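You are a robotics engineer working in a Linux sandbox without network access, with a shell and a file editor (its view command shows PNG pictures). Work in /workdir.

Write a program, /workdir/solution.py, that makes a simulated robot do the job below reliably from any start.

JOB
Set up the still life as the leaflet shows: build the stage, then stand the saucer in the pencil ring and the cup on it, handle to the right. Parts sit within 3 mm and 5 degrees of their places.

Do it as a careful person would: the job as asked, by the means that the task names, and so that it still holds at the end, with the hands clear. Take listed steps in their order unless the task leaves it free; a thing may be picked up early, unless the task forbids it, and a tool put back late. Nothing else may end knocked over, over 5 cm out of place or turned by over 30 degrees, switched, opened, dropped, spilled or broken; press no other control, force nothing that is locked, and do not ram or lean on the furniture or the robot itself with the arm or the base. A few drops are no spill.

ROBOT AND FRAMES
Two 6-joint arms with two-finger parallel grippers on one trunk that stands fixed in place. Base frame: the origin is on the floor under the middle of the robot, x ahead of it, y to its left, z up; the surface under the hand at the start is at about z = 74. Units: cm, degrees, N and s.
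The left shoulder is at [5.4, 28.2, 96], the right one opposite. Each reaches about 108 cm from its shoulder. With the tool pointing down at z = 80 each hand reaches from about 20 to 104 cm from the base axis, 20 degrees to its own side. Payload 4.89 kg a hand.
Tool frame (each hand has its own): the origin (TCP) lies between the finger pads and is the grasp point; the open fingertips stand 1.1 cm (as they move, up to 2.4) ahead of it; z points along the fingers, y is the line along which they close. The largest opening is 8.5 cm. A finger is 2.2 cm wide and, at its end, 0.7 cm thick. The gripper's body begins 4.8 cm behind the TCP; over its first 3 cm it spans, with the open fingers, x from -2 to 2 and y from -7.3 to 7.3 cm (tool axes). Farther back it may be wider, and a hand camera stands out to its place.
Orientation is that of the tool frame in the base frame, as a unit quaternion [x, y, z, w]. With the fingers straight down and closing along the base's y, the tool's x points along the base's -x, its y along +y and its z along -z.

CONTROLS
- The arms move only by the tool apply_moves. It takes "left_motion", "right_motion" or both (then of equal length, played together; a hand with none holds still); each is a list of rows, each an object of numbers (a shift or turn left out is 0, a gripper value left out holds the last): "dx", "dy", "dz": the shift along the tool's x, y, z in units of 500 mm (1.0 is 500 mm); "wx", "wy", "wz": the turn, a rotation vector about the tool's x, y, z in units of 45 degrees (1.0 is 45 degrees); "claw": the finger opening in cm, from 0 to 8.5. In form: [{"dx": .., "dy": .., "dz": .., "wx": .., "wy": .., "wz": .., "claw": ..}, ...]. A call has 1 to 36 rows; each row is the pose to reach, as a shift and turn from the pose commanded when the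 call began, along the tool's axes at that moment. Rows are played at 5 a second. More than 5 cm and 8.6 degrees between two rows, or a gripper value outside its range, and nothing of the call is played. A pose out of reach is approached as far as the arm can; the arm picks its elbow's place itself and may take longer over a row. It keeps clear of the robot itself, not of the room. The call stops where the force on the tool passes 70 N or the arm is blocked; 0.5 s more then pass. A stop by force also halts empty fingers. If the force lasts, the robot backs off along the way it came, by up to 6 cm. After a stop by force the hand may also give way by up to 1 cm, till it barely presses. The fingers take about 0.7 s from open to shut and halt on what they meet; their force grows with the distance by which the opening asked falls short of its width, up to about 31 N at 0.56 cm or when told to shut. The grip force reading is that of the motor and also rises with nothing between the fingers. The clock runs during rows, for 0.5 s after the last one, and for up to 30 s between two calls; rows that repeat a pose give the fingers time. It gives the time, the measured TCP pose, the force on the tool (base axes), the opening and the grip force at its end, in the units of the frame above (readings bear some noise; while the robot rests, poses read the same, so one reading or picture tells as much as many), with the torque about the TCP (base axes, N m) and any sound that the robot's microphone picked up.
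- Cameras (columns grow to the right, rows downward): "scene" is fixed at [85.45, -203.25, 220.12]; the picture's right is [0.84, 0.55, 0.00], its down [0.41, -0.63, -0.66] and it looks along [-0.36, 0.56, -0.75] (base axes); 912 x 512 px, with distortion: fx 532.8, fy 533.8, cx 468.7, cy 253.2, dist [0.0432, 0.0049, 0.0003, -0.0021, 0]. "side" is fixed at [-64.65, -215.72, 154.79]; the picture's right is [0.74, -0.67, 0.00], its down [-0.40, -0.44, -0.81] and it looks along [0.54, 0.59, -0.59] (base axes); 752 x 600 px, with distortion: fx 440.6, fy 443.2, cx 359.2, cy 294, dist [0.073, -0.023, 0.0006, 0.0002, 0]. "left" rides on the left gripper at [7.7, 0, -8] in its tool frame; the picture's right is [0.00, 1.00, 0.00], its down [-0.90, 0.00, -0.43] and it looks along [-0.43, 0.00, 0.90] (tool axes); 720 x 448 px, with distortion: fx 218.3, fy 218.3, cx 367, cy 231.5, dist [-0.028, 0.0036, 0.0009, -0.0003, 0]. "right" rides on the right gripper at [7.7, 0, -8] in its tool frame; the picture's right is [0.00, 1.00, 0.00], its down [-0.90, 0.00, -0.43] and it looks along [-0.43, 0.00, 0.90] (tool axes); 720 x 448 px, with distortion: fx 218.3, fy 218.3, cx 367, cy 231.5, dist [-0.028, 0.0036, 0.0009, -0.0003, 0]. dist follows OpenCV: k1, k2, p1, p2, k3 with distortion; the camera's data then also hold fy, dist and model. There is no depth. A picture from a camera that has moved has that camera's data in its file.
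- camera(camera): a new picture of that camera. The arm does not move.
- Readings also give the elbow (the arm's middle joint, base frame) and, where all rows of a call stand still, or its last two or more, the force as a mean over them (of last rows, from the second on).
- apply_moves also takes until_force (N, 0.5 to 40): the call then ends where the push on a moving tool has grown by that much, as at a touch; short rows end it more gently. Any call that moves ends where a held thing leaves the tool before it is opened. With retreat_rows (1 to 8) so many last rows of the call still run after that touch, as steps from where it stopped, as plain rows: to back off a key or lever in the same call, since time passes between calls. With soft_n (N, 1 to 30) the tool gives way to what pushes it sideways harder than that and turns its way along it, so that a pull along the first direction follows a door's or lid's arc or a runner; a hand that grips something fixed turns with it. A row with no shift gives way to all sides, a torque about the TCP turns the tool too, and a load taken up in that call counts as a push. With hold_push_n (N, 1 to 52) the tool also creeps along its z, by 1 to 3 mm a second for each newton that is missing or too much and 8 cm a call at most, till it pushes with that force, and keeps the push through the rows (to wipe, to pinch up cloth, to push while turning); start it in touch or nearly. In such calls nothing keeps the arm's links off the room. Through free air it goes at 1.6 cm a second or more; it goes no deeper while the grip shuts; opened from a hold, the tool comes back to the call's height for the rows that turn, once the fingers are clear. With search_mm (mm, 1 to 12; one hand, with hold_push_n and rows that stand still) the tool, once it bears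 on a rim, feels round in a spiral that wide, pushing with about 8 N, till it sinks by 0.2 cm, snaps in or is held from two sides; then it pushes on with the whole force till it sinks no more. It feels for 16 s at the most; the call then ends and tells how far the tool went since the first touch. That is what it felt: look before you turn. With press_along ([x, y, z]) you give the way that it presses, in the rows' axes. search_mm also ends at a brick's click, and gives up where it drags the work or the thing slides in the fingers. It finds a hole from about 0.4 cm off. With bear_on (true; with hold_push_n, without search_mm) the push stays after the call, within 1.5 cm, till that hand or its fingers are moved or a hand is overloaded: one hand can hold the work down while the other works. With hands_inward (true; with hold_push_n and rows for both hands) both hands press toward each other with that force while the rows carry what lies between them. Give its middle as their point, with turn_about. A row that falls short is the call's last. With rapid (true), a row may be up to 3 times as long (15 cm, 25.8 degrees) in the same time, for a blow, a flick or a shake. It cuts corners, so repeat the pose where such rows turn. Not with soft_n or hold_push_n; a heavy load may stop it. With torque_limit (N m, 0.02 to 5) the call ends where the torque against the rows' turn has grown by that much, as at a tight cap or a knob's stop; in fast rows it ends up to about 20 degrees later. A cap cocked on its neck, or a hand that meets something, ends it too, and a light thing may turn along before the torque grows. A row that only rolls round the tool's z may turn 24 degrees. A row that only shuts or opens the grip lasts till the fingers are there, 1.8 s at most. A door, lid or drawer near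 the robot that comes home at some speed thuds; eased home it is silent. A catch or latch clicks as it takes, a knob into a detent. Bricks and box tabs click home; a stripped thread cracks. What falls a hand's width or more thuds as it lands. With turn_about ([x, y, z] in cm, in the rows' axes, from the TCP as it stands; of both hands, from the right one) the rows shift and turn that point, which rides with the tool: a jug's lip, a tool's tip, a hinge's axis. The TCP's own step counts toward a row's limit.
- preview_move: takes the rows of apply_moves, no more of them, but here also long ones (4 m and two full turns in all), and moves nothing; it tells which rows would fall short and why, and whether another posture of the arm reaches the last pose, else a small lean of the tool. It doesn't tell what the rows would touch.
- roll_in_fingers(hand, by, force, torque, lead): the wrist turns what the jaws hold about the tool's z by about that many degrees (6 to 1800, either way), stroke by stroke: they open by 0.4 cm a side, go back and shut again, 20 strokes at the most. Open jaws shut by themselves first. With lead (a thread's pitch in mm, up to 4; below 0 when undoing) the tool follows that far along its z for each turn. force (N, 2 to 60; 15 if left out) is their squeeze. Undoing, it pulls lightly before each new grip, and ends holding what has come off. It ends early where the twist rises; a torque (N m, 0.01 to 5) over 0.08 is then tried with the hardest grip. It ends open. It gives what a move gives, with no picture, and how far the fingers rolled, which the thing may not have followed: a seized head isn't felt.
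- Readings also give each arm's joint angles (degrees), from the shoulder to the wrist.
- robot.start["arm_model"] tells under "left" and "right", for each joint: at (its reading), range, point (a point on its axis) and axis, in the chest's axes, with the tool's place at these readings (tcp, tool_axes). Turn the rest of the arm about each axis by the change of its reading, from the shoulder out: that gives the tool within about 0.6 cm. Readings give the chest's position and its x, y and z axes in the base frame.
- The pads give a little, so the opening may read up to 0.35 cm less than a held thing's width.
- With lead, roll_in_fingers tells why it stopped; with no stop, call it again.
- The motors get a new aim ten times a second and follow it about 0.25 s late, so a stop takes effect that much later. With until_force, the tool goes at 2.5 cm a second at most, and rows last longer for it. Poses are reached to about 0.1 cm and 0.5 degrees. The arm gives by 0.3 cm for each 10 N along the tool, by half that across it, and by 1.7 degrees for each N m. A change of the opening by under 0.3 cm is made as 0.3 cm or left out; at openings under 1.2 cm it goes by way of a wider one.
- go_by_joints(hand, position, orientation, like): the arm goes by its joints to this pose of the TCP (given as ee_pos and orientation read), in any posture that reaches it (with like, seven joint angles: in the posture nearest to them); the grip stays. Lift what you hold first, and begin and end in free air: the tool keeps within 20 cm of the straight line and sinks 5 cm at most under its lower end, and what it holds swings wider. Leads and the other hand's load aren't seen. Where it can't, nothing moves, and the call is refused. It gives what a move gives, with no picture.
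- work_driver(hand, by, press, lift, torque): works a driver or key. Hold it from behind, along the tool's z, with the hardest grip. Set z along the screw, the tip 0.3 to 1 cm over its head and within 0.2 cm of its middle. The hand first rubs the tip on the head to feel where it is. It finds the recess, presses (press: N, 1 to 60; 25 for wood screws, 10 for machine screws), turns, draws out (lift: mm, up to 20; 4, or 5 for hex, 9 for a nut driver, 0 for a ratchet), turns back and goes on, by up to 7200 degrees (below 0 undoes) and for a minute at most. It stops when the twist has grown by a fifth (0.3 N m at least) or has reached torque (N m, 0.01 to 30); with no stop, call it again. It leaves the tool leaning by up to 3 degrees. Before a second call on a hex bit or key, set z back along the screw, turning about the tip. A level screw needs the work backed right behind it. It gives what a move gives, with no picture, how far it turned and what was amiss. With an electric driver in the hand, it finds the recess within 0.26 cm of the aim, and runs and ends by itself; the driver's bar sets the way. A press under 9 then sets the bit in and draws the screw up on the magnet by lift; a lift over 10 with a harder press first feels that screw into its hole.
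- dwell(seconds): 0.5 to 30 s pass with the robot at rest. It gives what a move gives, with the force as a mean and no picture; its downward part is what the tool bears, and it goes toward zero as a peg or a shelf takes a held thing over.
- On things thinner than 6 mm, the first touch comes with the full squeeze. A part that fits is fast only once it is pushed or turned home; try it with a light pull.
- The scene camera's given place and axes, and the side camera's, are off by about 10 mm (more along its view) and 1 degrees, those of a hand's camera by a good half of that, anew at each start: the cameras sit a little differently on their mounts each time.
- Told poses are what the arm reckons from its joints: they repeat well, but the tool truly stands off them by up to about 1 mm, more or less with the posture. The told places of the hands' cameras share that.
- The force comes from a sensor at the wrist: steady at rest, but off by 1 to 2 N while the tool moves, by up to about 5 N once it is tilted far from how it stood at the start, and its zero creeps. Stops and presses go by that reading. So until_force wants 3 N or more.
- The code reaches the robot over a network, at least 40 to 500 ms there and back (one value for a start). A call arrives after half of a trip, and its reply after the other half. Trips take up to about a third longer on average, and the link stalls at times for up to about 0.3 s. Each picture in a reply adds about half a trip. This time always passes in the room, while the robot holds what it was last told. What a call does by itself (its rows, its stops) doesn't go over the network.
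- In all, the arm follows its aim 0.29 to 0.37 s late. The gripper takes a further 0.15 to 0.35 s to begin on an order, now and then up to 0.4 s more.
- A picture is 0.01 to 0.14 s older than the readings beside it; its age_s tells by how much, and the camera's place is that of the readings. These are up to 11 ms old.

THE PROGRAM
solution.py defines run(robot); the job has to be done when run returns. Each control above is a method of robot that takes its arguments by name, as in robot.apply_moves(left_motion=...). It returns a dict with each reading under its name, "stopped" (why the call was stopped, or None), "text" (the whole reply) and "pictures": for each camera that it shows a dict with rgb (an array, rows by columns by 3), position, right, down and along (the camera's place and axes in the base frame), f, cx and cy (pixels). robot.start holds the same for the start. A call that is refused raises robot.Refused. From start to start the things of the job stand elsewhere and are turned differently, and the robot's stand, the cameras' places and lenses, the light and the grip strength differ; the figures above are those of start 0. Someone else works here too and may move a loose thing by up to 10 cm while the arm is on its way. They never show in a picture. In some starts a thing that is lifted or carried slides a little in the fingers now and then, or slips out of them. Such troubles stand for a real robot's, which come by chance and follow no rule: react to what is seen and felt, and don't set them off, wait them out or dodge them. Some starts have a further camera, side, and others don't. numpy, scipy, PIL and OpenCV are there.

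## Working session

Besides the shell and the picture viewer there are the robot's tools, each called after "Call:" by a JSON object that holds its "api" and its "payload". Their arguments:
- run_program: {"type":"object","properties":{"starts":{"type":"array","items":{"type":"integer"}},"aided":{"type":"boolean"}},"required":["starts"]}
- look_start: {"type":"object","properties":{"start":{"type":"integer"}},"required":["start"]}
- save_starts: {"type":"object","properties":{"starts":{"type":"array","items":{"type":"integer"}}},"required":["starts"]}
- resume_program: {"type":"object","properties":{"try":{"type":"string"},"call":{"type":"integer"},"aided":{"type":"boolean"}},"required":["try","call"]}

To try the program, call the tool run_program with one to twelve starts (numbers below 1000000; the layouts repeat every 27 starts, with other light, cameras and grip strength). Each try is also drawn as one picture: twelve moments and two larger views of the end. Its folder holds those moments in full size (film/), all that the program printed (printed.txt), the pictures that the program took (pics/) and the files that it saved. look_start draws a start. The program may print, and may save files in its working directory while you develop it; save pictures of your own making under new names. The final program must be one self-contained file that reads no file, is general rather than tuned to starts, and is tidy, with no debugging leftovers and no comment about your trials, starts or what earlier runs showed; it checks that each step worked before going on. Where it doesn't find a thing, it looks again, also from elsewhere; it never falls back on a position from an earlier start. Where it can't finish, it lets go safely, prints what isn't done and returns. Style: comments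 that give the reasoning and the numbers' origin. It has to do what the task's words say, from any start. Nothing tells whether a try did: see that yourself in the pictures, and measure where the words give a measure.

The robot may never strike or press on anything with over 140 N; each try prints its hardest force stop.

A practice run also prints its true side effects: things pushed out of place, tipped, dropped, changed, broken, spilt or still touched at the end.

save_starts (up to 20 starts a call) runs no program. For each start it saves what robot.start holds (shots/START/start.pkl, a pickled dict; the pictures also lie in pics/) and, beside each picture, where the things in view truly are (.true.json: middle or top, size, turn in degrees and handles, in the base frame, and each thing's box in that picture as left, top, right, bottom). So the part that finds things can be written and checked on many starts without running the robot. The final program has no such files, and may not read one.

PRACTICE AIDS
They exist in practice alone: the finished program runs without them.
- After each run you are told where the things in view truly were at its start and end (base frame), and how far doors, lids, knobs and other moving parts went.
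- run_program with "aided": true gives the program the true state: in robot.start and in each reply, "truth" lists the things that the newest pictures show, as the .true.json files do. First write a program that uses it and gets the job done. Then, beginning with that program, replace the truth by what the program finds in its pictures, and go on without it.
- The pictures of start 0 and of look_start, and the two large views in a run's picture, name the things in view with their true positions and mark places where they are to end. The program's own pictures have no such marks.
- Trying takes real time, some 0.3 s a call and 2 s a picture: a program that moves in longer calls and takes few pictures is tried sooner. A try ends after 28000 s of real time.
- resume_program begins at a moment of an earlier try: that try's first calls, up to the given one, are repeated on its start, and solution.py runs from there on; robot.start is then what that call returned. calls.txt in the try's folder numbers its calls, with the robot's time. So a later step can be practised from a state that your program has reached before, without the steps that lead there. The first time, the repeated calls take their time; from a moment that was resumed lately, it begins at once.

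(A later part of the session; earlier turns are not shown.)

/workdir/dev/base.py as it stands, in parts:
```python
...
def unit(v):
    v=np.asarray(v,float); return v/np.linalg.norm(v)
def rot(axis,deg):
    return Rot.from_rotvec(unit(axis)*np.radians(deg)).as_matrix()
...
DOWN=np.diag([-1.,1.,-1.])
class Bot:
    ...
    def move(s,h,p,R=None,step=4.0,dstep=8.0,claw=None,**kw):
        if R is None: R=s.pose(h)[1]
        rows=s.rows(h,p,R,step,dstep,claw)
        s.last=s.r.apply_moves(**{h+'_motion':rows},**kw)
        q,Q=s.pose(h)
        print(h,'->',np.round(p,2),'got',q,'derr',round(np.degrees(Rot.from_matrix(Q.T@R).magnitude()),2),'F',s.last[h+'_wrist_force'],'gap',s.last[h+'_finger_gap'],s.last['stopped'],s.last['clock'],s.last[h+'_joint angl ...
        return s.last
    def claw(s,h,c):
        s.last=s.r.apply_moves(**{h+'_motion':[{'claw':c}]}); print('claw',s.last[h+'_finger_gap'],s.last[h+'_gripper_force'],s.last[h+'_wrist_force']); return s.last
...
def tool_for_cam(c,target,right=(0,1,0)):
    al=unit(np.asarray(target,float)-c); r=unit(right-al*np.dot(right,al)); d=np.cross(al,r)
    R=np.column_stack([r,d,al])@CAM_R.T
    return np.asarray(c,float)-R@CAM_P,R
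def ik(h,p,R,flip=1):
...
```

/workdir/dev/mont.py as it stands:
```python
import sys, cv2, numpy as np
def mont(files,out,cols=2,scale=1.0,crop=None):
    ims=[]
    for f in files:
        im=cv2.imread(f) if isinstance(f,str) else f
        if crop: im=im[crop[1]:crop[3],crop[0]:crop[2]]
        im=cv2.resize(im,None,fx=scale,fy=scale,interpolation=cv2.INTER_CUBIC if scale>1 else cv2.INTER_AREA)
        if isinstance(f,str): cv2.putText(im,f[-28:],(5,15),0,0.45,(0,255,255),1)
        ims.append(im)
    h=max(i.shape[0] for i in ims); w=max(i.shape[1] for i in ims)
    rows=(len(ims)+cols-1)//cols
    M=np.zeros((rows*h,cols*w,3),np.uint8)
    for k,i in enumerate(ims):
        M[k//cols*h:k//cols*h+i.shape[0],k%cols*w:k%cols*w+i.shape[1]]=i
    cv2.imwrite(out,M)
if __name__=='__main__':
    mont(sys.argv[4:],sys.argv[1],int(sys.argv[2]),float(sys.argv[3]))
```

```bash
cd /workdir; head -14 runs/004_start0/printed.txt | cut -c1-200; ls runs/004_start0/pics/*.png | xargs -n1 basename | tr '\n' ' '
```

```text
left -> [ 70  28 112] got [ 70.03  28.01 111.98] derr 0.09 F [0.2, -0.1, 0.3] gap 8.53 None 4.6 [0.5, 20.6, 0.0, 68.8, 89.4, 90.0, 150.6]
left -> [ 96.7   29.37 100.03] got [ 96.62  29.3  100.09] derr 0.53 F [1.6, 0.2, 2.3] gap 8.53 None 7.3 [-4.0, 49.1, 0.0, 76.6, 190.9, 76.6, 157.4]
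left -> [107.49  39.36  98.09] got [107.51  39.35  98.18] derr 0.56 F [1.3, 0.5, 2.9] gap 8.53 None 9.2 [-10.9, 69.0, 0.0, 47.5, 192.8, 69.7, 156.2]
left -> [107.14  21.36  97.85] got [107.3   21.62  98.12] derr 0.6 F [1.6, 0.7, 2.3] gap 8.53 None 11.3 [2.3, 71.0, 0.0, 42.0, 188.1, 82.9, 159.9]
left -> [ 80  28 112] got [ 80.11  27.93 111.81] derr 0.31 F [0.0, -0.1, 0.7] gap 8.53 None 15.3 [0.5, 36.8, 0.0, 44.4, 81.3, 89.8, 150.1]
left -> [ 88.   29.8 100. ] got [ 87.9   29.76 100.08] derr 0.48 F [0.4, 0.8, 0.5] gap 4.07 None 20.9 [-0.9, 50.2, 0.0, 38.2, 88.1, 89.8, 3.3]
left -> [88.  29.8 90.7] got [88.02 29.64 91.17] derr 0.57 F [0.2, -2.9, 8.0] gap 5.11 None 22.7 [-0.7, 51.3, 0.0, 49.4, 101.2, 90.0, 2.9]
claw 5.15 12.8 [0.1, -3.4, 6.4]
left -> [88.  29.8 95. ] got [87.97 29.94 94.51] derr 0.29 F [0.1, -0.1, 2.9] gap 0.0 stopped in row 4 (left hand): the held thing left the tool; the commanded pose is now the measured one 30.7 [-1.0,
left -> [ 85   5 102] got [ 84.84   5.02 101.89] derr 0.38 F [0.1, 0.1, 0.4] gap 0.0 None 33.8 [16.3, 66.5, 0.0, 3.9, 70.7, 90.0, 20.4]
left -> [ 68   0 112] got [ 6.8200e+01 -4.0000e-02  1.1216e+02] derr 0.47 F [0.9, -0.2, -0.5] gap 0.0 None 35.8 [23.8, 36.6, 0.0, 44.2, 80.5, 90.2, 23.6]
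right -> [ 60 -25 100] got [ 59.96 -25.04 100.01] derr 0.18 F [1.6, -0.7, 1.3] gap 8.53 None 38.6 [-8.7, 4.4, 0.0, 134.6, 181.8, 61.5, -27.4]
(array([ 21.2619885 ,  26.3991695 ,   0.        , 113.61214181,
       196.31070968,  83.38018921,  -4.50115629]), np.float64(44.813837263926374))
000_left.png 000_right.png 000_scene.png 000_side.png 004_left.png 006_left.png 008_left.png 014_left.png 017_left.png 022_left.png 025_right.png 028_right.png 034_right.png 038_right.png 041_right.png 045_right.png 049_right.png 
```

View /workdir/runs/004_start0/film.png

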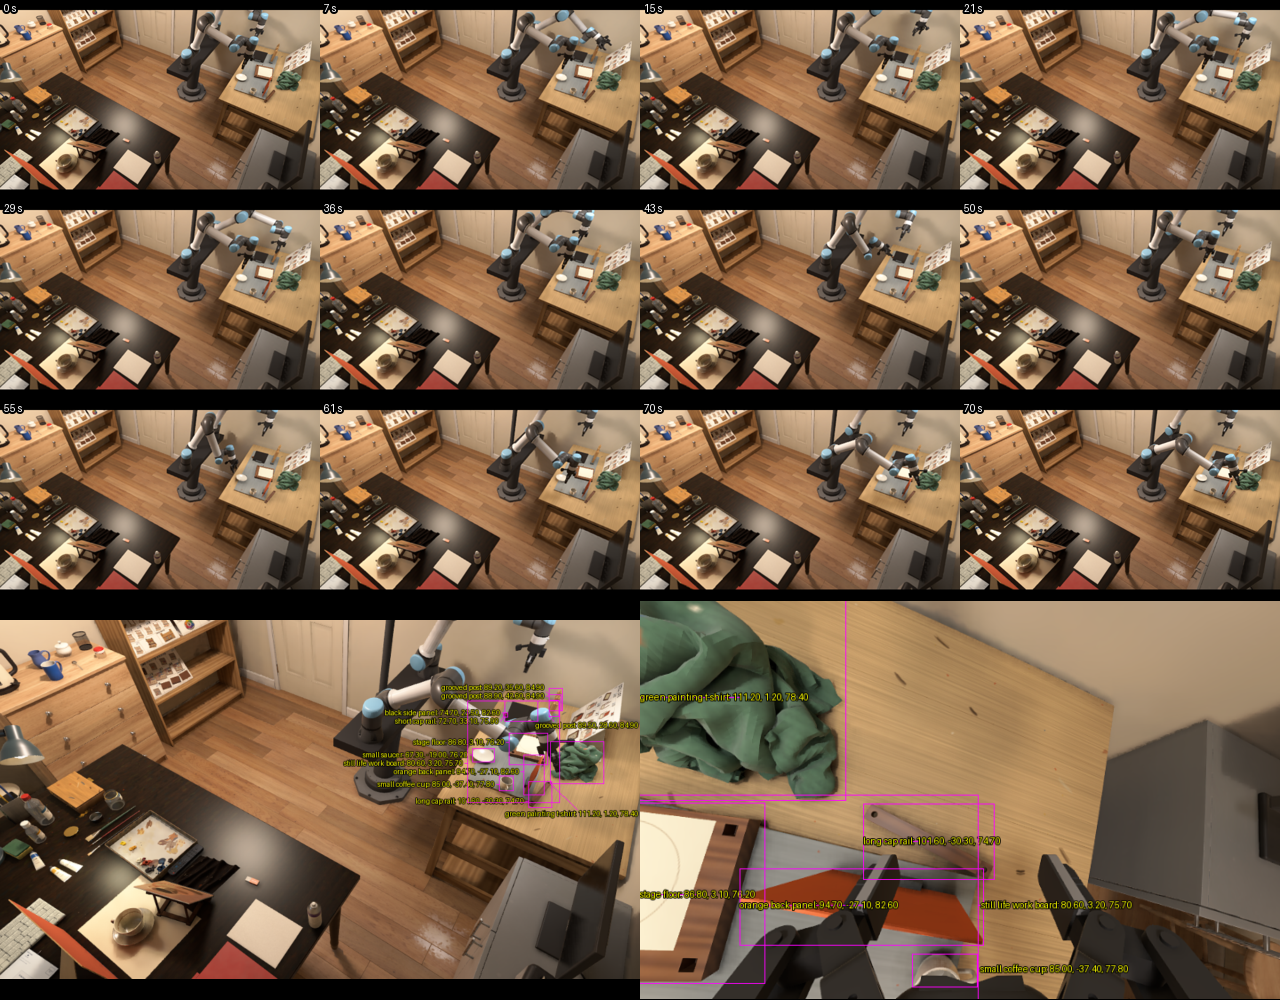

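```bash
cd /workdir; python3 - <<'E'
import sys; sys.path.insert(0,'dev')
from mont import *
d='runs/004_start0/pics/'
mont([d+f for f in('006_left.png','008_left.png')],'/tmp/m.png',1,2.0,crop=(0,0,720,400))
mont([d+f for f in('004_left.png','034_right.png','038_right.png','041_right.png','045_right.png','049_right.png')],'/tmp/m2.png',2,1.0)
E
```

```text
(no output)
```

View /tmp/m.png

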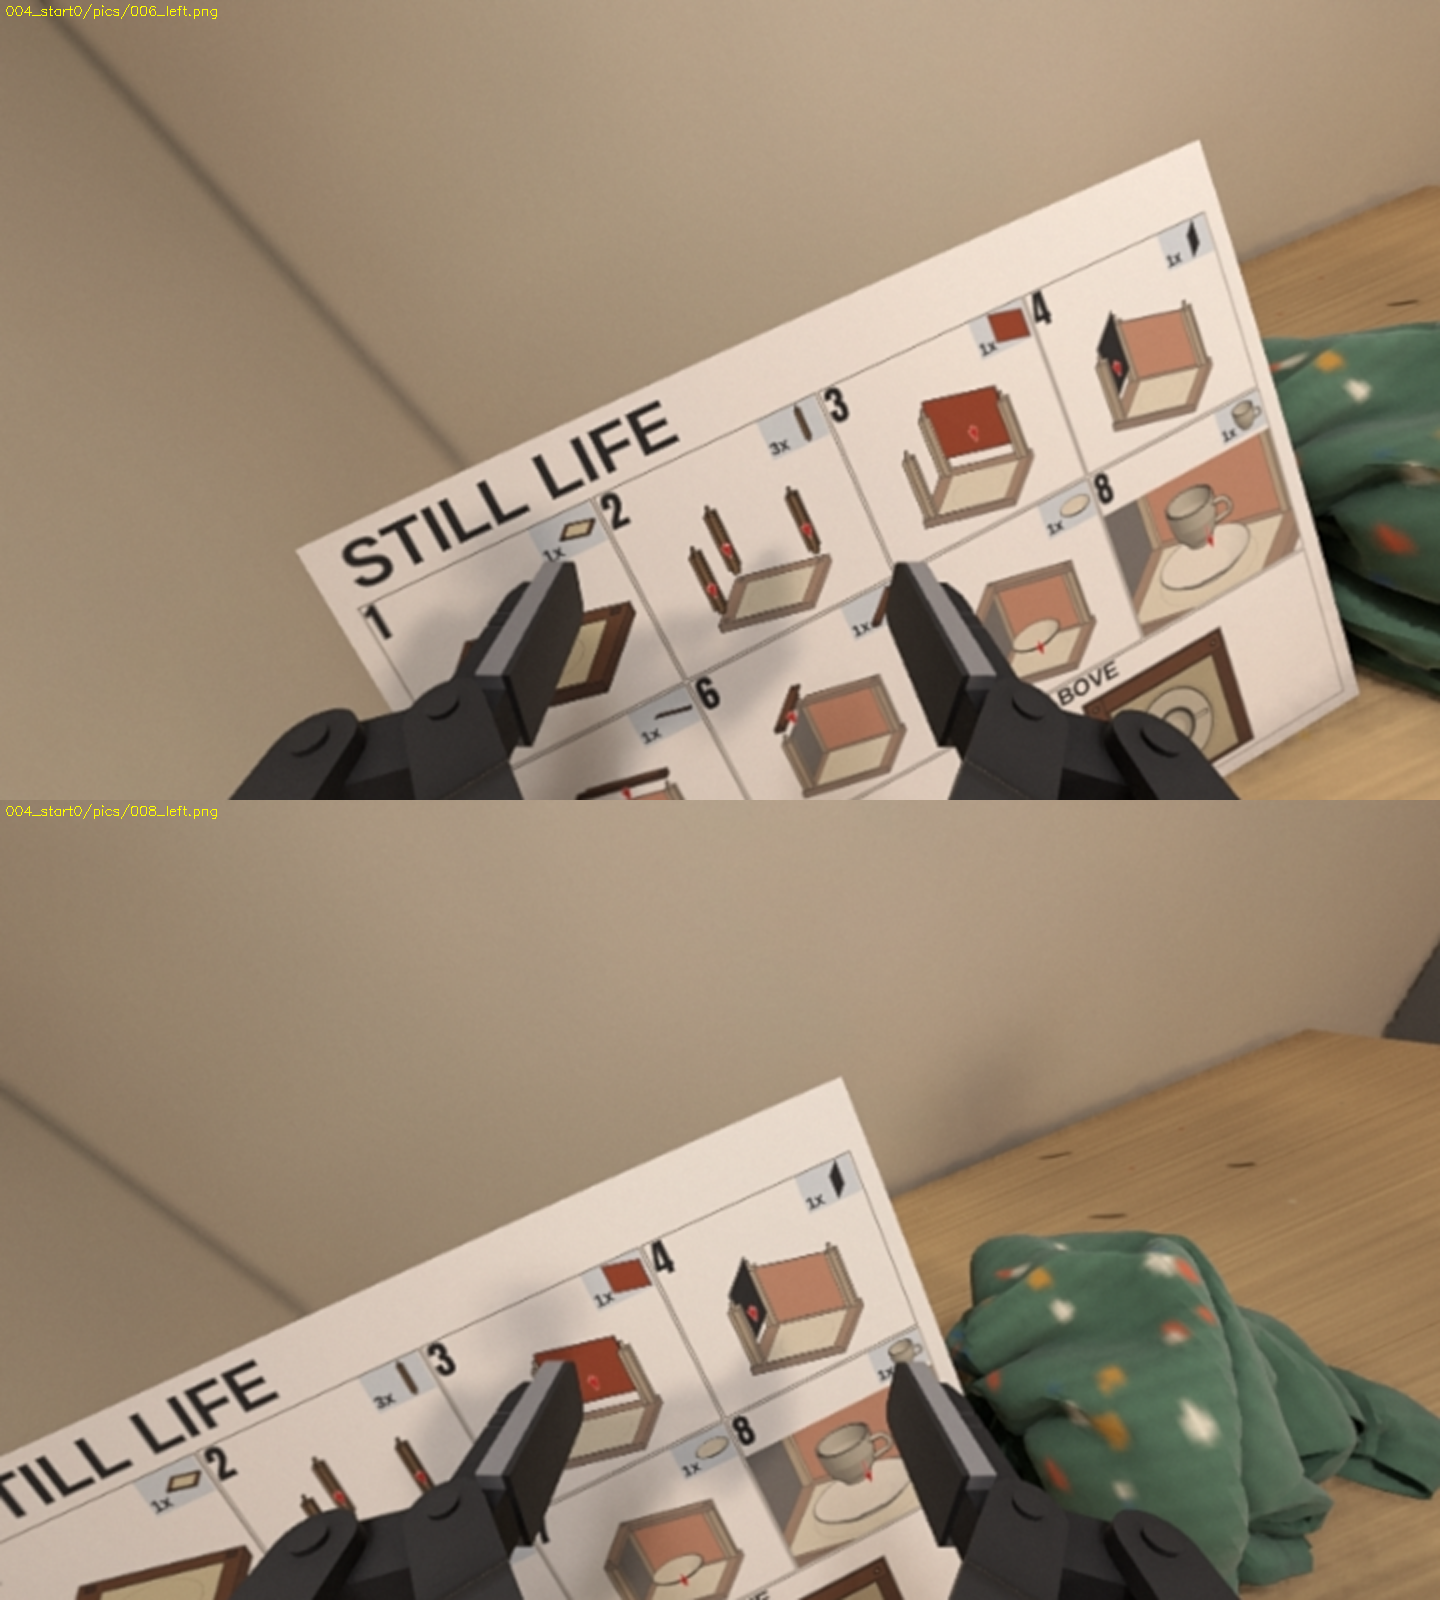

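View /tmp/m2.png

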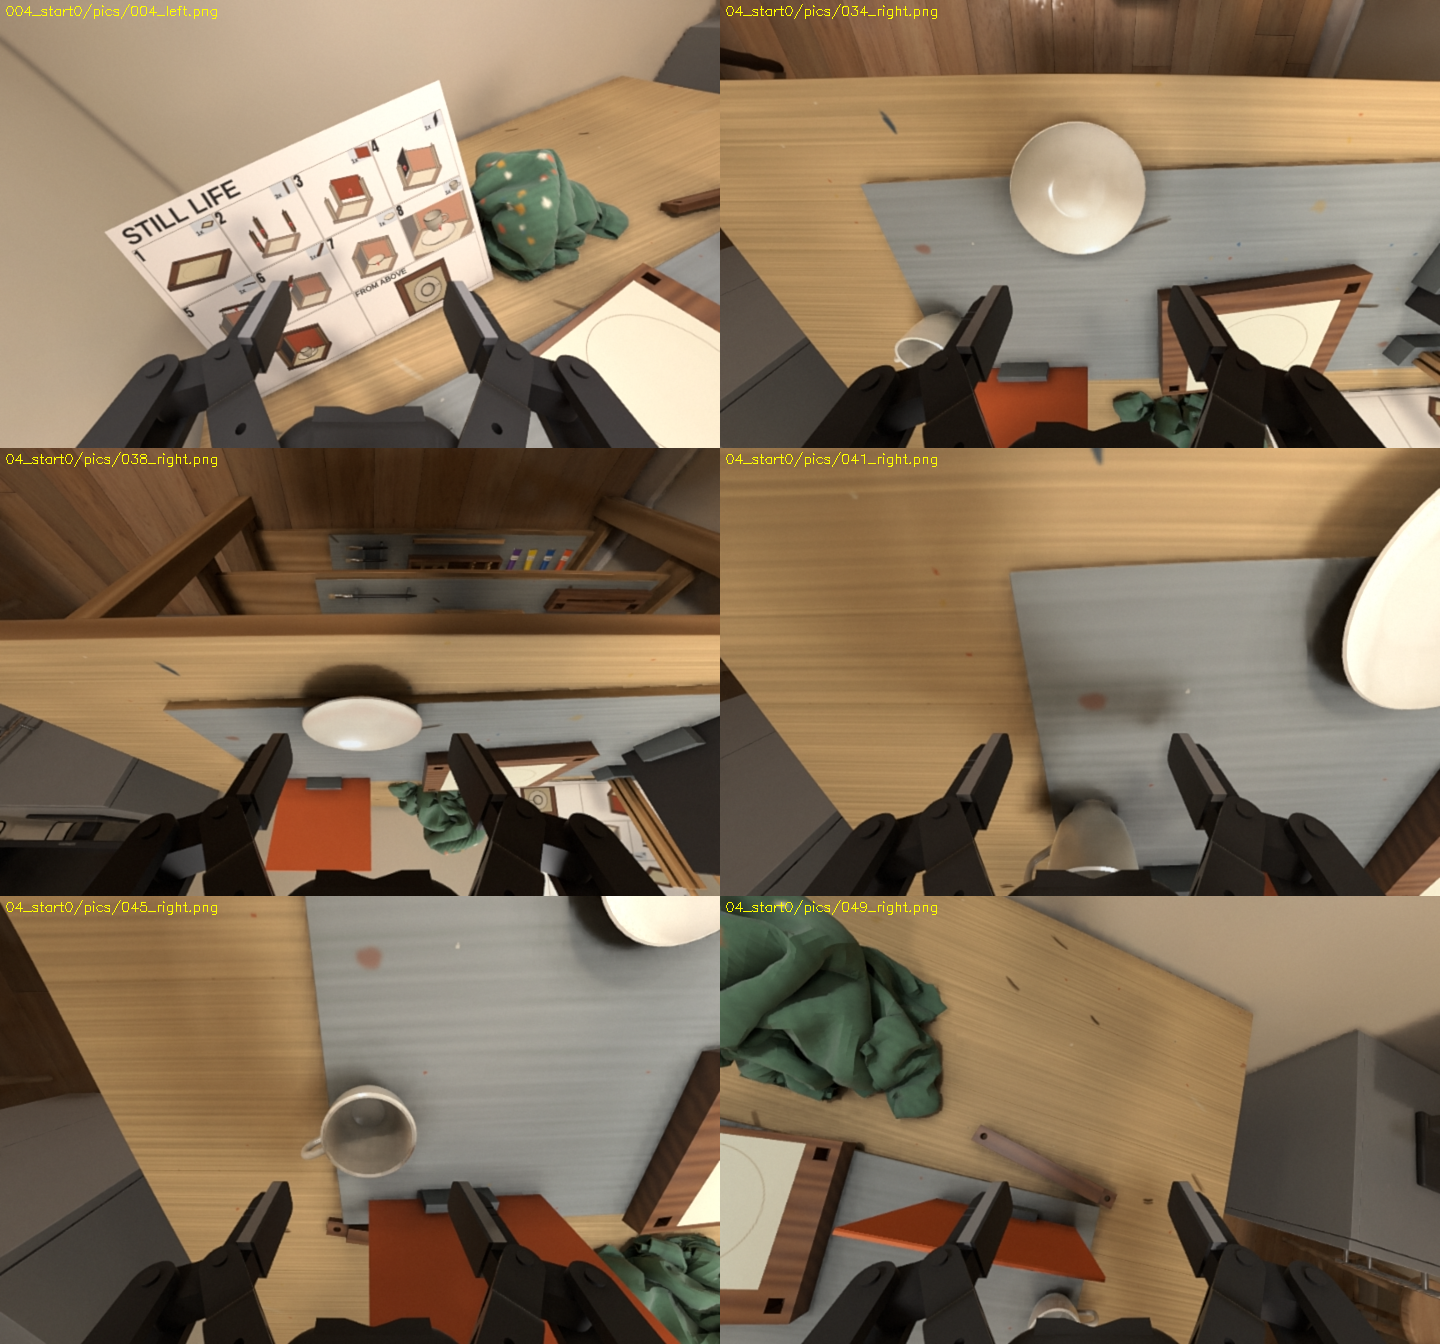

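```bash
cd /workdir; python3 - <<'E'
import sys; sys.path.insert(0,'/workdir/dev')
from base import *
np.set_printoptions(precision=3,suppress=True,linewidth=200)
for s in range(0,27,4):
  st=pickle.load(open(f'/workdir/shots/{s}/start.pkl','rb'))
  for h in('left','right'):
    c=st['pictures'][h]; p=np.array(st[h+'_ee_pos']); R=Rot.from_quat(st[h+'_orientation']).as_matrix()
    print(s,h,R.T@(c['position']-p),R.T@c['along'],c['f'],c['fy'],c['cx'],c['cy'],c['dist'])
  c=st['pictures']['scene']; print('   ',c['position'],c['f'])
for c,t in [((92,28,110),(112,28,88)),((101,38,107),(117,38,95)),((101,20,107),(117,20,94))]:
    p,R=tool_for_cam(np.array(c,float),t,right=np.array([-0.3,-1,-0.3])); q,_=ik('left',p,R)
    hd=np.radians(-q[0]); n=np.array([-np.sin(hd),np.cos(hd),0]); W=p-24.2*R[:,2]; J=W-10*unit(np.cross(R[:,2],n)); print(W,J,J+12.7*n, p-7*R[:,2]+7*R[:,1],p-7*R[:,2]-7*R[:,1])
E
cat dev/base.py > solution.py; cat >> solution.py <<'E'
def run(robot):
    b=Bot(robot); log=[]
    def snap(h,tag):
        r=robot.camera(camera=h); b.last={**b.last,**r}
        log.append(dict(tag=tag,hand=h,pic=r['pictures'][h],read={k:v for k,v in b.last.items() if k not in('pictures','text')}))
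    def view(h,c,t,yaw,tag):
        p,R=tool_for_cam(np.array(c,float),t,right=rot(Z,yaw)@Y)
        q,d=ik(h,p,R)
        if d>81: print('skip',c,d); return
        b.move(h,p,R); snap(h,tag)
    try:
        F=(85.9,4.2,77)
        b.move('right',[55,-40,108],DOWN); b.move('left',[65,25,108],DOWN)
        for c,yaw in [((66,10,108),0),((72,-3,104),0),((76,16,108),-60),((80,14,106),-110),((72,0,104),60),((74,4,97),0),((62,4,96),0)]:
            view('left',c,F,yaw,'floor')
        b.move('left',[65,8,108],DOWN)
        for c,t,yaw in [((74,37,108),(87,37,88),0),((78,28,108),(87,37,88),40),((78,46,108),(87,37,88),-40),((84,37,108),(88,37,92),0)]:
            view('left',c,t,yaw,'posts')
        b.move('left',[60,40,108],DOWN)
        for c,yaw in [((66,-4,108),0),((72,8,106),0),((76,-10,106),60),((78,-8,104),110),((70,6,106),-60),((73,2,97),0),((62,2,96),0)]:
            view('right',c,F,yaw,'floor')
        S=(66.8,-18.3,76)
        for c,yaw in [((60,-18,95),0),((66,-28,95),70),((64,-8,95),-60),((49,-18.3,86),0)]:
            view('right',c,S,yaw,'saucer')
        b.move('right',[48,-18.3,84],None)
        view('right',(40,-18.3,78.5),(66.8,-18.3,72),0,'saucer')
        view('right',(42,-36.4,79.5),(84.9,-36.4,70),0,'cup')
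        b.move('right',[52,-36.4,92],None)
        C=(84.9,-36.4,78)
        for c,yaw in [((70,-36.4,87),0),((74,-30,92),-30),((75,-45,92),40),((80,-36.4,95),0)]:
            view('right',c,C,yaw,'cup')
        b.move('right',[60,-30,104],DOWN)
        R=rot(Z,4)@rot(Y,-20)@DOWN
        b.move('left',[88,29.8,101],R,claw=4); snap('left','pre')
        b.move('left',[88,29.8,90.7],R,step=2); snap('left','at')
        b.claw('left',0); snap('left','grip')
        b.move('left',[88,29.8,95],R,step=1)
        b.move('left',[88,29.8,110],R)
        b.move('left',[68,0,112],DOWN);snap('left','held')
        print(robot.dwell(seconds=1)['left_wrist_force'])
        b.move('right',[60,-25,100],rot(Z,30)@rot(Y,-50)@DOWN)
        view('right',(56.5,-6.6,97),(68,0,95),30,'heldfoot')
        b.move('left',[68,0,112],rot(Z,30)@DOWN);snap('right','heldfoot')
        b.move('left',[65,-1.7,113],rot(Z,30)@DOWN);snap('right','heldfoot')
    finally:
        pickle.dump(log,open('log.pkl','wb'))
E
```

```text
0 left [ 7.684  0.05  -8.055] [-0.43  -0.002  0.903] 218.3 218.3 367.0 231.5 [-0.028  0.004  0.001 -0.     0.   ]
0 right [ 7.7   0.02 -8.04] [-0.431 -0.002  0.902] 218.3 218.3 367.0 231.5 [-0.028  0.004  0.001 -0.     0.   ]
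    [  85.45 -203.25  220.12] 532.8
4 left [ 7.72 -0.03 -8.03] [-0.43  -0.001  0.903] 218.3 218.3 367.0 231.5 [-0.028  0.004  0.001 -0.     0.   ]
4 right [ 7.704 -0.031 -8.005] [-0.429  0.     0.903] 218.3 218.3 367.0 231.5 [-0.028  0.004  0.001 -0.     0.   ]
    [ -48.55 -197.99  188.66] 319.2
8 left [ 7.66 -0.02 -8.03] [-0.431 -0.     0.902] 218.3 218.3 367.0 231.5 [-0.028  0.004  0.001 -0.     0.   ]
8 right [ 7.65  0.02 -8.04] [-0.431 -0.002  0.902] 218.3 218.3 367.0 231.5 [-0.028  0.004  0.001 -0.     0.   ]
    [ -16.89 -217.59  199.21] 280.5
12 left [ 7.68  0.02 -8.03] [-0.431  0.002  0.902] 218.3 218.3 367.0 231.5 [-0.028  0.004  0.001 -0.     0.   ]
12 right [ 7.708  0.027 -8.001] [-0.431  0.     0.903] 218.3 218.3 367.0 231.5 [-0.028  0.004  0.001 -0.     0.   ]
    [  82.17 -202.45  228.16] 528.9
16 left [ 7.684  0.026 -8.035] [-0.43  -0.001  0.903] 218.3 218.3 367.0 231.5 [-0.028  0.004  0.001 -0.     0.   ]
16 right [ 7.7   0.02 -8.02] [-0.43  -0.001  0.903] 218.3 218.3 367.0 231.5 [-0.028  0.004  0.001 -0.     0.   ]
    [-51.31  14.96 225.42] 458.0
20 left [ 7.67   0.029 -8.02 ] [-0.431 -0.001  0.902] 218.3 218.3 367.0 231.5 [-0.028  0.004  0.001 -0.     0.   ]
20 right [ 7.68  0.   -8.01] [-0.431 -0.001  0.902] 218.3 218.3 367.0 231.5 [-0.028  0.004  0.001 -0.     0.   ]
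    [-40.33  28.54 225.11] 461.8
24 left [ 7.69  0.02 -8.04] [-0.429 -0.001  0.903] 218.3 218.3 367.0 231.5 [-0.028  0.004  0.001 -0.     0.   ]
24 right [ 7.71  -0.005 -8.   ] [-0.429  0.     0.903] 218.3 218.3 367.0 231.5 [-0.028  0.004  0.001 -0.     0.   ]
    [  1.13  -2.32 151.44] 378.8
[ 74.908  33.433 109.743] [ 70.794  33.143 100.633] [ 69.899  45.811 100.633] [ 88.374  24.099 101.004] [ 92.416  36.989 104.679]
[ 84.252  43.392 103.514] [81.908 42.941 93.803] [79.511 55.413 93.803] [99.141 34.071 97.492] [102.394  46.978 101.829]
[ 84.135  25.414 104.174] [81.502 25.521 94.527] [82.017 38.21  94.527] [98.769 16.086 97.566] [102.202  28.984 101.791]
```

Call:
{"api": "run_program", "payload": {"starts": [0], "aided": true}}

```text
start 0: the program ran to its end; ended at 112 s after 77 calls; force stops 0; side effects: stage post2 is still touched; picture: runs/005_start0/film.png
truly, at the start (base frame, cm): stage floor middle [85.9, 4.2, 76.2], turned 100.0 degrees; grooved post middle [87.1, 43.8, 84.9], turned -86.0 degrees; grooved post middle [87.5, 36.8, 84.9], turned -86.0 degrees; grooved post middle [88.0, 29.8, 84.9], turned -86.0 degrees; orange back panel middle [94.4, -25.9, 82.6], turned -86.0 degrees; black side panel middle [73.4, 23.5, 82.6], turned 4.0 degrees; long cap rail middle [101.1, -30.1, 75.2], turned 80.0 degrees; short cap rail middle [71.2, 33.9, 75.9], turned -52.0 degrees; small saucer middle [66.8, -18.3, 76.2], turned -82.0 degrees; small coffee cup middle [84.9, -36.4, 77.8], turned -67.0 degrees; still life work board middle [79.7, 4.2, 75.7], turned -86.0 degrees
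truly, at the end (base frame, cm): stage floor middle [85.9, 4.2, 76.2], turned 100.0 degrees; grooved post middle [87.1, 43.8, 84.9], turned -86.0 degrees; grooved post middle [87.5, 36.8, 84.9], turned -86.0 degrees; grooved post middle [66.6, -1.5, 105.6], turned -60.0 degrees; orange back panel middle [94.4, -25.9, 82.6], turned -86.0 degrees; black side panel middle [73.4, 23.5, 82.6], turned 4.0 degrees; long cap rail middle [101.1, -30.1, 75.2], turned 80.0 degrees; short cap rail middle [71.2, 33.9, 75.9], turned -52.0 degrees; small saucer middle [66.8, -18.3, 76.2], turned -82.0 degrees; small coffee cup middle [84.9, -36.4, 77.8], turned -67.0 degrees; still life work board middle [79.7, 4.2, 75.7], turned -86.0 degrees
-18.31  79.49] derr 0.12 F [0.2, 0.7, 1.0] gap 8.53 None 71.0 [19.8, 44.6, 0.0, 140.8, 234.4, 105.2, 12.8]
right -> [ 53.04 -36.4   80.65] got [ 53.04 -36.4   80.64] derr 0.13 F [0.9, 1.3, 0.7] gap 8.53 None 73.1 [-16.7, 46.7, 0.0, 151.2, 248.5, 76.8, -10.6]
right -> [ 52.  -36.4  92. ] got [ 51.92 -36.45  91.9 ] derr 0.11 F [0.9, 0.5, -0.1] gap 8.53 None 74.9 [-17.6, 12.7, 0.0, 155.1, 218.4, 76.3, -11.1]
right -> [ 80.83 -36.4   84.55] got [ 80.87 -36.4   84.67] derr 0.15 F [0.3, 0.3, 0.7] gap 8.53 None 77.5 [-7.3, 38.6, 0.0, 101.0, 172.8, 85.9, -6.3]
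right -> [ 82.34 -34.88  86.53] got [ 82.35 -34.96  86.58] derr 0.45 F [-0.3, -0.1, -0.4] gap 8.53 None 79.6 [-2.2, 40.1, 0.0, 82.7, 137.4, 98.0, 27.3]
right -> [ 82.4  -38.63  86.71] got [ 82.45 -38.57  86.64] derr 0.67 F [-0.2, -0.1, 0.8] gap 8.53 None 82.6 [-12.3, 39.2, 0.0, 83.3, 132.8, 75.2, -51.6]
right -> [ 86.29 -36.4   85.85] got [ 86.23 -36.37  85.86] derr 0.36 F [-0.6, -0.6, 0.3] gap 8.53 None 85.1 [-5.2, 55.9, 0.0, 46.7, 93.2, 91.1, -5.1]
right -> [ 60 -30 104] got [ 59.96 -30.05 104.  ] derr 0.26 F [-0.5, 0.0, 0.3] gap 8.53 None 88.1 [-1.6, 7.6, 0.0, 97.1, 104.9, 89.9, -1.6]
left -> [ 88.   29.8 101. ] got [ 88.    29.81 100.92] derr 0.44 F [0.8, -0.3, 0.3] gap 4.07 None 90.7 [-0.5, 38.1, 0.0, 65.3, 123.0, 91.3, 3.1]
left -> [88.  29.8 90.7] got [88.03 29.82 90.79] derr 0.41 F [0.2, 0.3, 1.4] gap 4.07 None 93.0 [-0.5, 42.9, 0.0, 73.0, 136.1, 91.2, 3.6]
claw 2.41 30.9 [0.5, 0.2, 1.5]
left -> [88.  29.8 95. ] got [88.02 29.82 94.97] derr 0.26 F [0.8, -0.2, -0.1] gap 2.41 None 96.8 [-0.5, 40.5, 0.0, 70.6, 131.3, 91.0, 3.0]
left -> [ 88.   29.8 110. ] got [ 87.97  29.81 110.02] derr 0.15 F [0.3, -0.4, 0.5] gap 2.41 None 98.6 [-0.5, 36.0, 0.0, 55.6, 111.7, 91.1, 3.3]
left -> [ 68   0 112] got [ 6.8000e+01 -8.0000e-02  1.1191e+02] derr 0.49 F [0.0, 0.0, -0.6] gap 2.41 None 101.2 [24.0, 36.1, 0.0, 45.3, 81.2, 90.3, 24.1]
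[0.3, 0.2, -0.3]
right -> [ 60 -25 100] got [ 60.01 -24.96 100.01] derr 0.19 F [0.5, 0.5, 1.1] gap 8.53 None 105.6 [-8.6, 4.5, 0.0, 134.6, 182.3, 61.6, -27.2]
right -> [65.99 -1.15 98.9 ] got [66.   -1.38 98.76] derr 0.43 F [0.4, -9.9, -2.3] gap 8.42 None 107.8 [20.9, 27.1, 0.0, 111.8, 194.1, 82.6, -5.2]
left -> [ 68   0 112] got [ 67.86  -0.18 112.12] derr 1.31 F [-1.7, 6.6, 6.1] gap 3.85 None 109.8 [23.7, 36.4, 0.0, 44.4, 80.0, 89.0, 53.9]
left -> [ 65.   -1.7 113. ] got [ 65.09  -1.98 112.74] derr 2.35 F [1.1, 0.6, -0.6] gap 2.41 None 111.4 [25.6, 32.4, 0.0, 50.6, 84.5, 88.3, 56.2]
```

```bash
cd /workdir; ls runs/005_start0; grep -n skip runs/005_start0/printed.txt; python3 dev/mont.py /tmp/m.png 2 1 $(ls runs/005_start0/pics/*.png | tail -6)
```

```text
calls.txt
film
film.png
log.pkl
pics
printed.txt
solution.py
14:skip (84, 37, 108) 83.06723873353525
17:skip (72, 8, 106) 83.19463052272418
```

View /tmp/m.png

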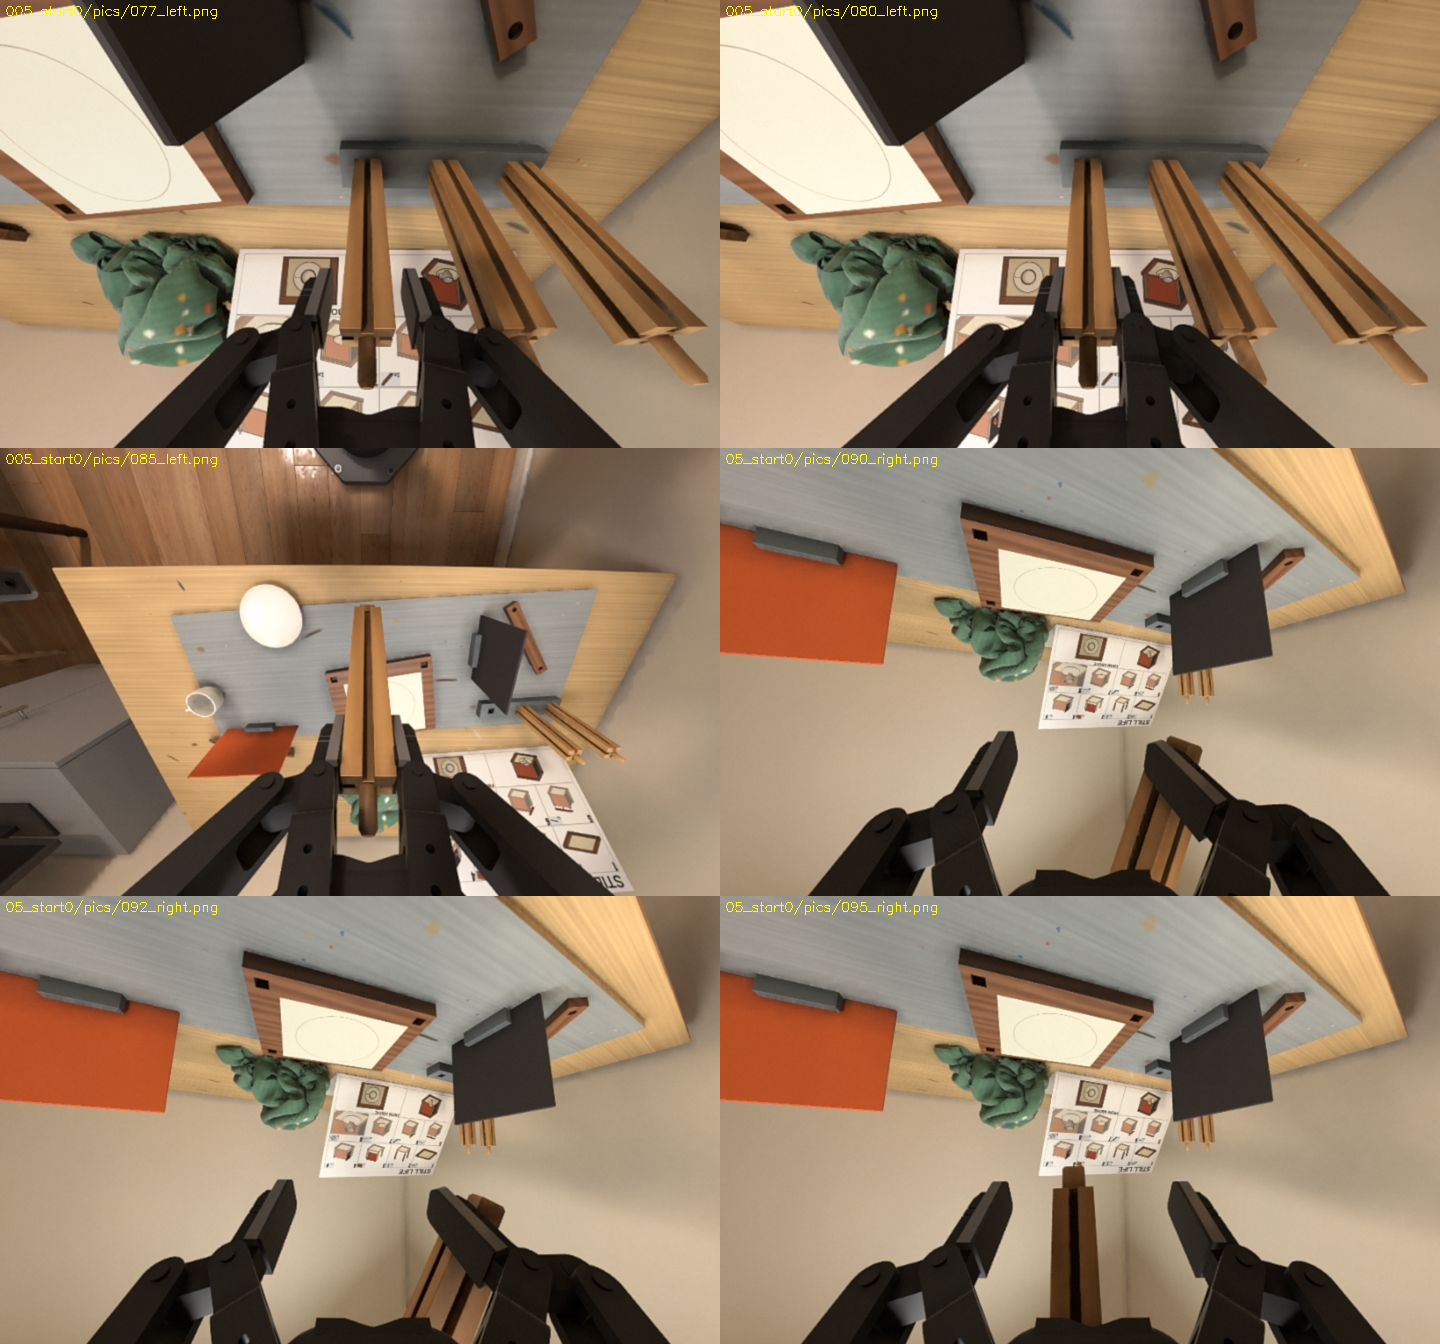

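```bash
cd /workdir; cat > dev/meas.py <<'E'
import sys; sys.path.insert(0,'/workdir/dev')
from base import *
from scipy.optimize import least_squares
np.set_printoptions(precision=3,suppress=True,linewidth=200)
def campose(pic,m):
    R=np.column_stack([pic['right'],pic['down'],pic['along']]); U,_,V=np.linalg.svd(R); R=U@V
    return pic['position']+R@m[3:], R@Rot.from_rotvec(m[:3]).as_matrix()
def proj(pic,m,P):
    c,R=campose(pic,m); Q=(P-c)@R; x,y=Q[...,0]/Q[...,2],Q[...,1]/Q[...,2]
    k1,k2,p1,p2,_=pic['dist']; r=x*x+y*y; s=1+k1*r+k2*r*r
    return np.stack([pic['f']*(x*s+2*p1*x*y+p2*(r+2*x*x))+pic['cx'],pic['fy']*(y*s+p1*(r+2*y*y)+2*p2*x*y)+pic['cy']],-1)
def samp(im,uv): return cv2.remap(im,uv[...,0].astype('f'),uv[...,1].astype('f'),cv2.INTER_CUBIC)
def rect(x0,x1,y0,y1,z,n):
    t=np.linspace(.15,.85,n) if n>3 else np.linspace(.35,.65,n); C=np.array([[x0,y0,z],[x1,y0,z],[x1,y1,z],[x0,y1,z]]); P=[];T=[]
    for i in range(4):
        a,b=C[i],C[(i+1)%4]; P.append(a+t[:,None]*(b-a)); T.append(np.tile(unit(b-a),(n,1)))
    return np.vstack(P),np.vstack(T)
def find(pic,m,P,T,L,gam=1.0):
    u=proj(pic,m,P); t=proj(pic,m,P+.05*T)-u; t/=np.linalg.norm(t,axis=1)[:,None]; n=np.c_[-t[:,1],t[:,0]]
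    im=(pic['rgb'].astype('f')/255)**gam; s=np.arange(-L-1,L+1.01,.25)
    pr=sum(samp(im,u[:,None]+n[:,None]*s[None,:,None]+k*t[:,None]) for k in(-1,0,1))/3
    g=np.linalg.norm(pr[:,6:]-pr[:,:-6],axis=2); s=s[3:-3]; k=np.clip(g.argmax(1),1,len(s)-2); i=np.arange(len(k))
    w=np.clip(g-.7*g[i,k][:,None],0,None)*(abs(s[None]-s[k][:,None])<1.6); o=(w*s).sum(1)/(w.sum(1)+1e-9)
    ok=(g[i,k]>.06)&(u[:,0]>5)&(u[:,0]<715)&(u[:,1]>5)&(u[:,1]<275+np.clip(abs(u[:,0]-367)-130,0,999)*.7)
    return u+n*o[:,None],n,ok
def ortho(pic,m,o,ex,ey,xr,yr,res):
    gx,gy=np.meshgrid(np.arange(xr[0],xr[1],res),np.arange(yr[1],yr[0],-res))
    im=samp(pic['rgb'],proj(pic,m,np.asarray(o)+gx[...,None]*ex+gy[...,None]*ey))[...,::-1].copy()
    return im
def grid(im,xr,yr,res,st=1.0):
    for x in np.arange(np.ceil(xr[0]/st)*st,xr[1],st):
        for y in np.arange(np.ceil(yr[0]/st)*st,yr[1],st):
            cv2.circle(im,(int(round((x-xr[0])/res)),int(round((yr[1]-y)/res))),2 if abs(x)<1e-6 or abs(y)<1e-6 else 1,(255,255,0),-1)
    return im
def calib(log,x0,gam=1.0,free=True):
    V=[l for l in log if l['tag']=='floor']
    def model(x):
        R=rot(Z,x[3]); d=x[16:]; parts=[rect(d[0],d[1],d[2],d[3],0,14)]
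        for sx,sy in((1,1),(-1,1),(-1,-1)): parts.append(rect(sx*d[4]-d[6],sx*d[4]+d[6],sy*d[5]-d[6],sy*d[5]+d[6],0,2))
        parts.append(rect(-11.5,11.5,-9.5,9.5,0,14))
        return np.vstack([p for p,t in parts])@R.T+x[:3],np.vstack([t for p,t in parts])@R.T
    M=lambda x,l:x[4:10] if l['hand']=='left' else x[10:16]
    x=np.r_[x0,np.zeros(12),-8.2,9.8,-8.8,6.2,9.8,7.8,.7]
    for L in(7,5,3,2,2):
        P,T=model(x); ob=[find(l['pic'],M(x,l),P,T,L,gam) for l in V]
        for l,o in zip(V,ob):
            out=np.cross(T,Z); o[2][80:]&=((l['pic']['position']-P)*out).sum(1)[80:]<0
            if L>3:o[2][56:80]=False
        def res(x,sp=False):
            P,_=model(x); r=[((proj(l['pic'],M(x,l),P)-u)*n).sum(1)[ok] for l,(u,n,ok) in zip(V,ob)]
            return r if sp else np.concatenate(r+[x[4:16]*np.tile([10,10,10,.2,.2,.2],2)])
        x=least_squares(res,x,loss='cauchy',f_scale=L/6).x
    print('floor',x[:4],'dims',x[16:]); print('L',np.degrees(x[4:7]),x[7:10],'R',np.degrees(x[10:13]),x[13:16]); print('mad',np.array([np.median(abs(r)) for r in res(x,1)]))
    return x
if __name__=='__main__':
    log=pickle.load(open('/workdir/runs/005_start0/log.pkl','rb'))
    calib(log,[85.9,4.2,77.2,100],2.2)
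    x=calib(log,[85.9,4.2,77.2,100]); np.save('/workdir/dev/cal0.npy',x)
    from mont import mont
    R=rot(Z,x[3]); V=[l for l in log if l['tag']=='floor']
    mont([grid(ortho(l['pic'],x[4:10] if l['hand']=='left' else x[10:16],x[:3],R[:,0],R[:,1],(-13,13),(-11,11),.035),(-13,13),(-11,11),.035) for l in (V[5],V[11])],'/tmp/m.png')
E
python3 dev/meas.py
```

```text
floor [ 85.198   4.013  77.269 100.504] dims [-8.028  9.024 -9.495  5.567  9.812  8.021  0.735]
L [ 0.284  0.475 -0.235] [-0.178 -0.278 -0.481] R [-0.038  0.125  0.055] [-0.226 -0.528 -0.161]
mad [0.081 0.139 0.067 0.147 0.124 0.115 0.13  0.099 0.065 0.208 0.123 0.094 0.074]
floor [ 85.248   4.029  77.263 100.483] dims [-8.065  9.05  -9.491  5.643  9.834  8.133  0.705]
L [ 0.293  0.471 -0.2  ] [-0.173 -0.274 -0.507] R [-0.015  0.14   0.124] [-0.235 -0.517 -0.181]
mad [0.078 0.146 0.083 0.108 0.093 0.115 0.122 0.09  0.084 0.235 0.109 0.106 0.099]
```

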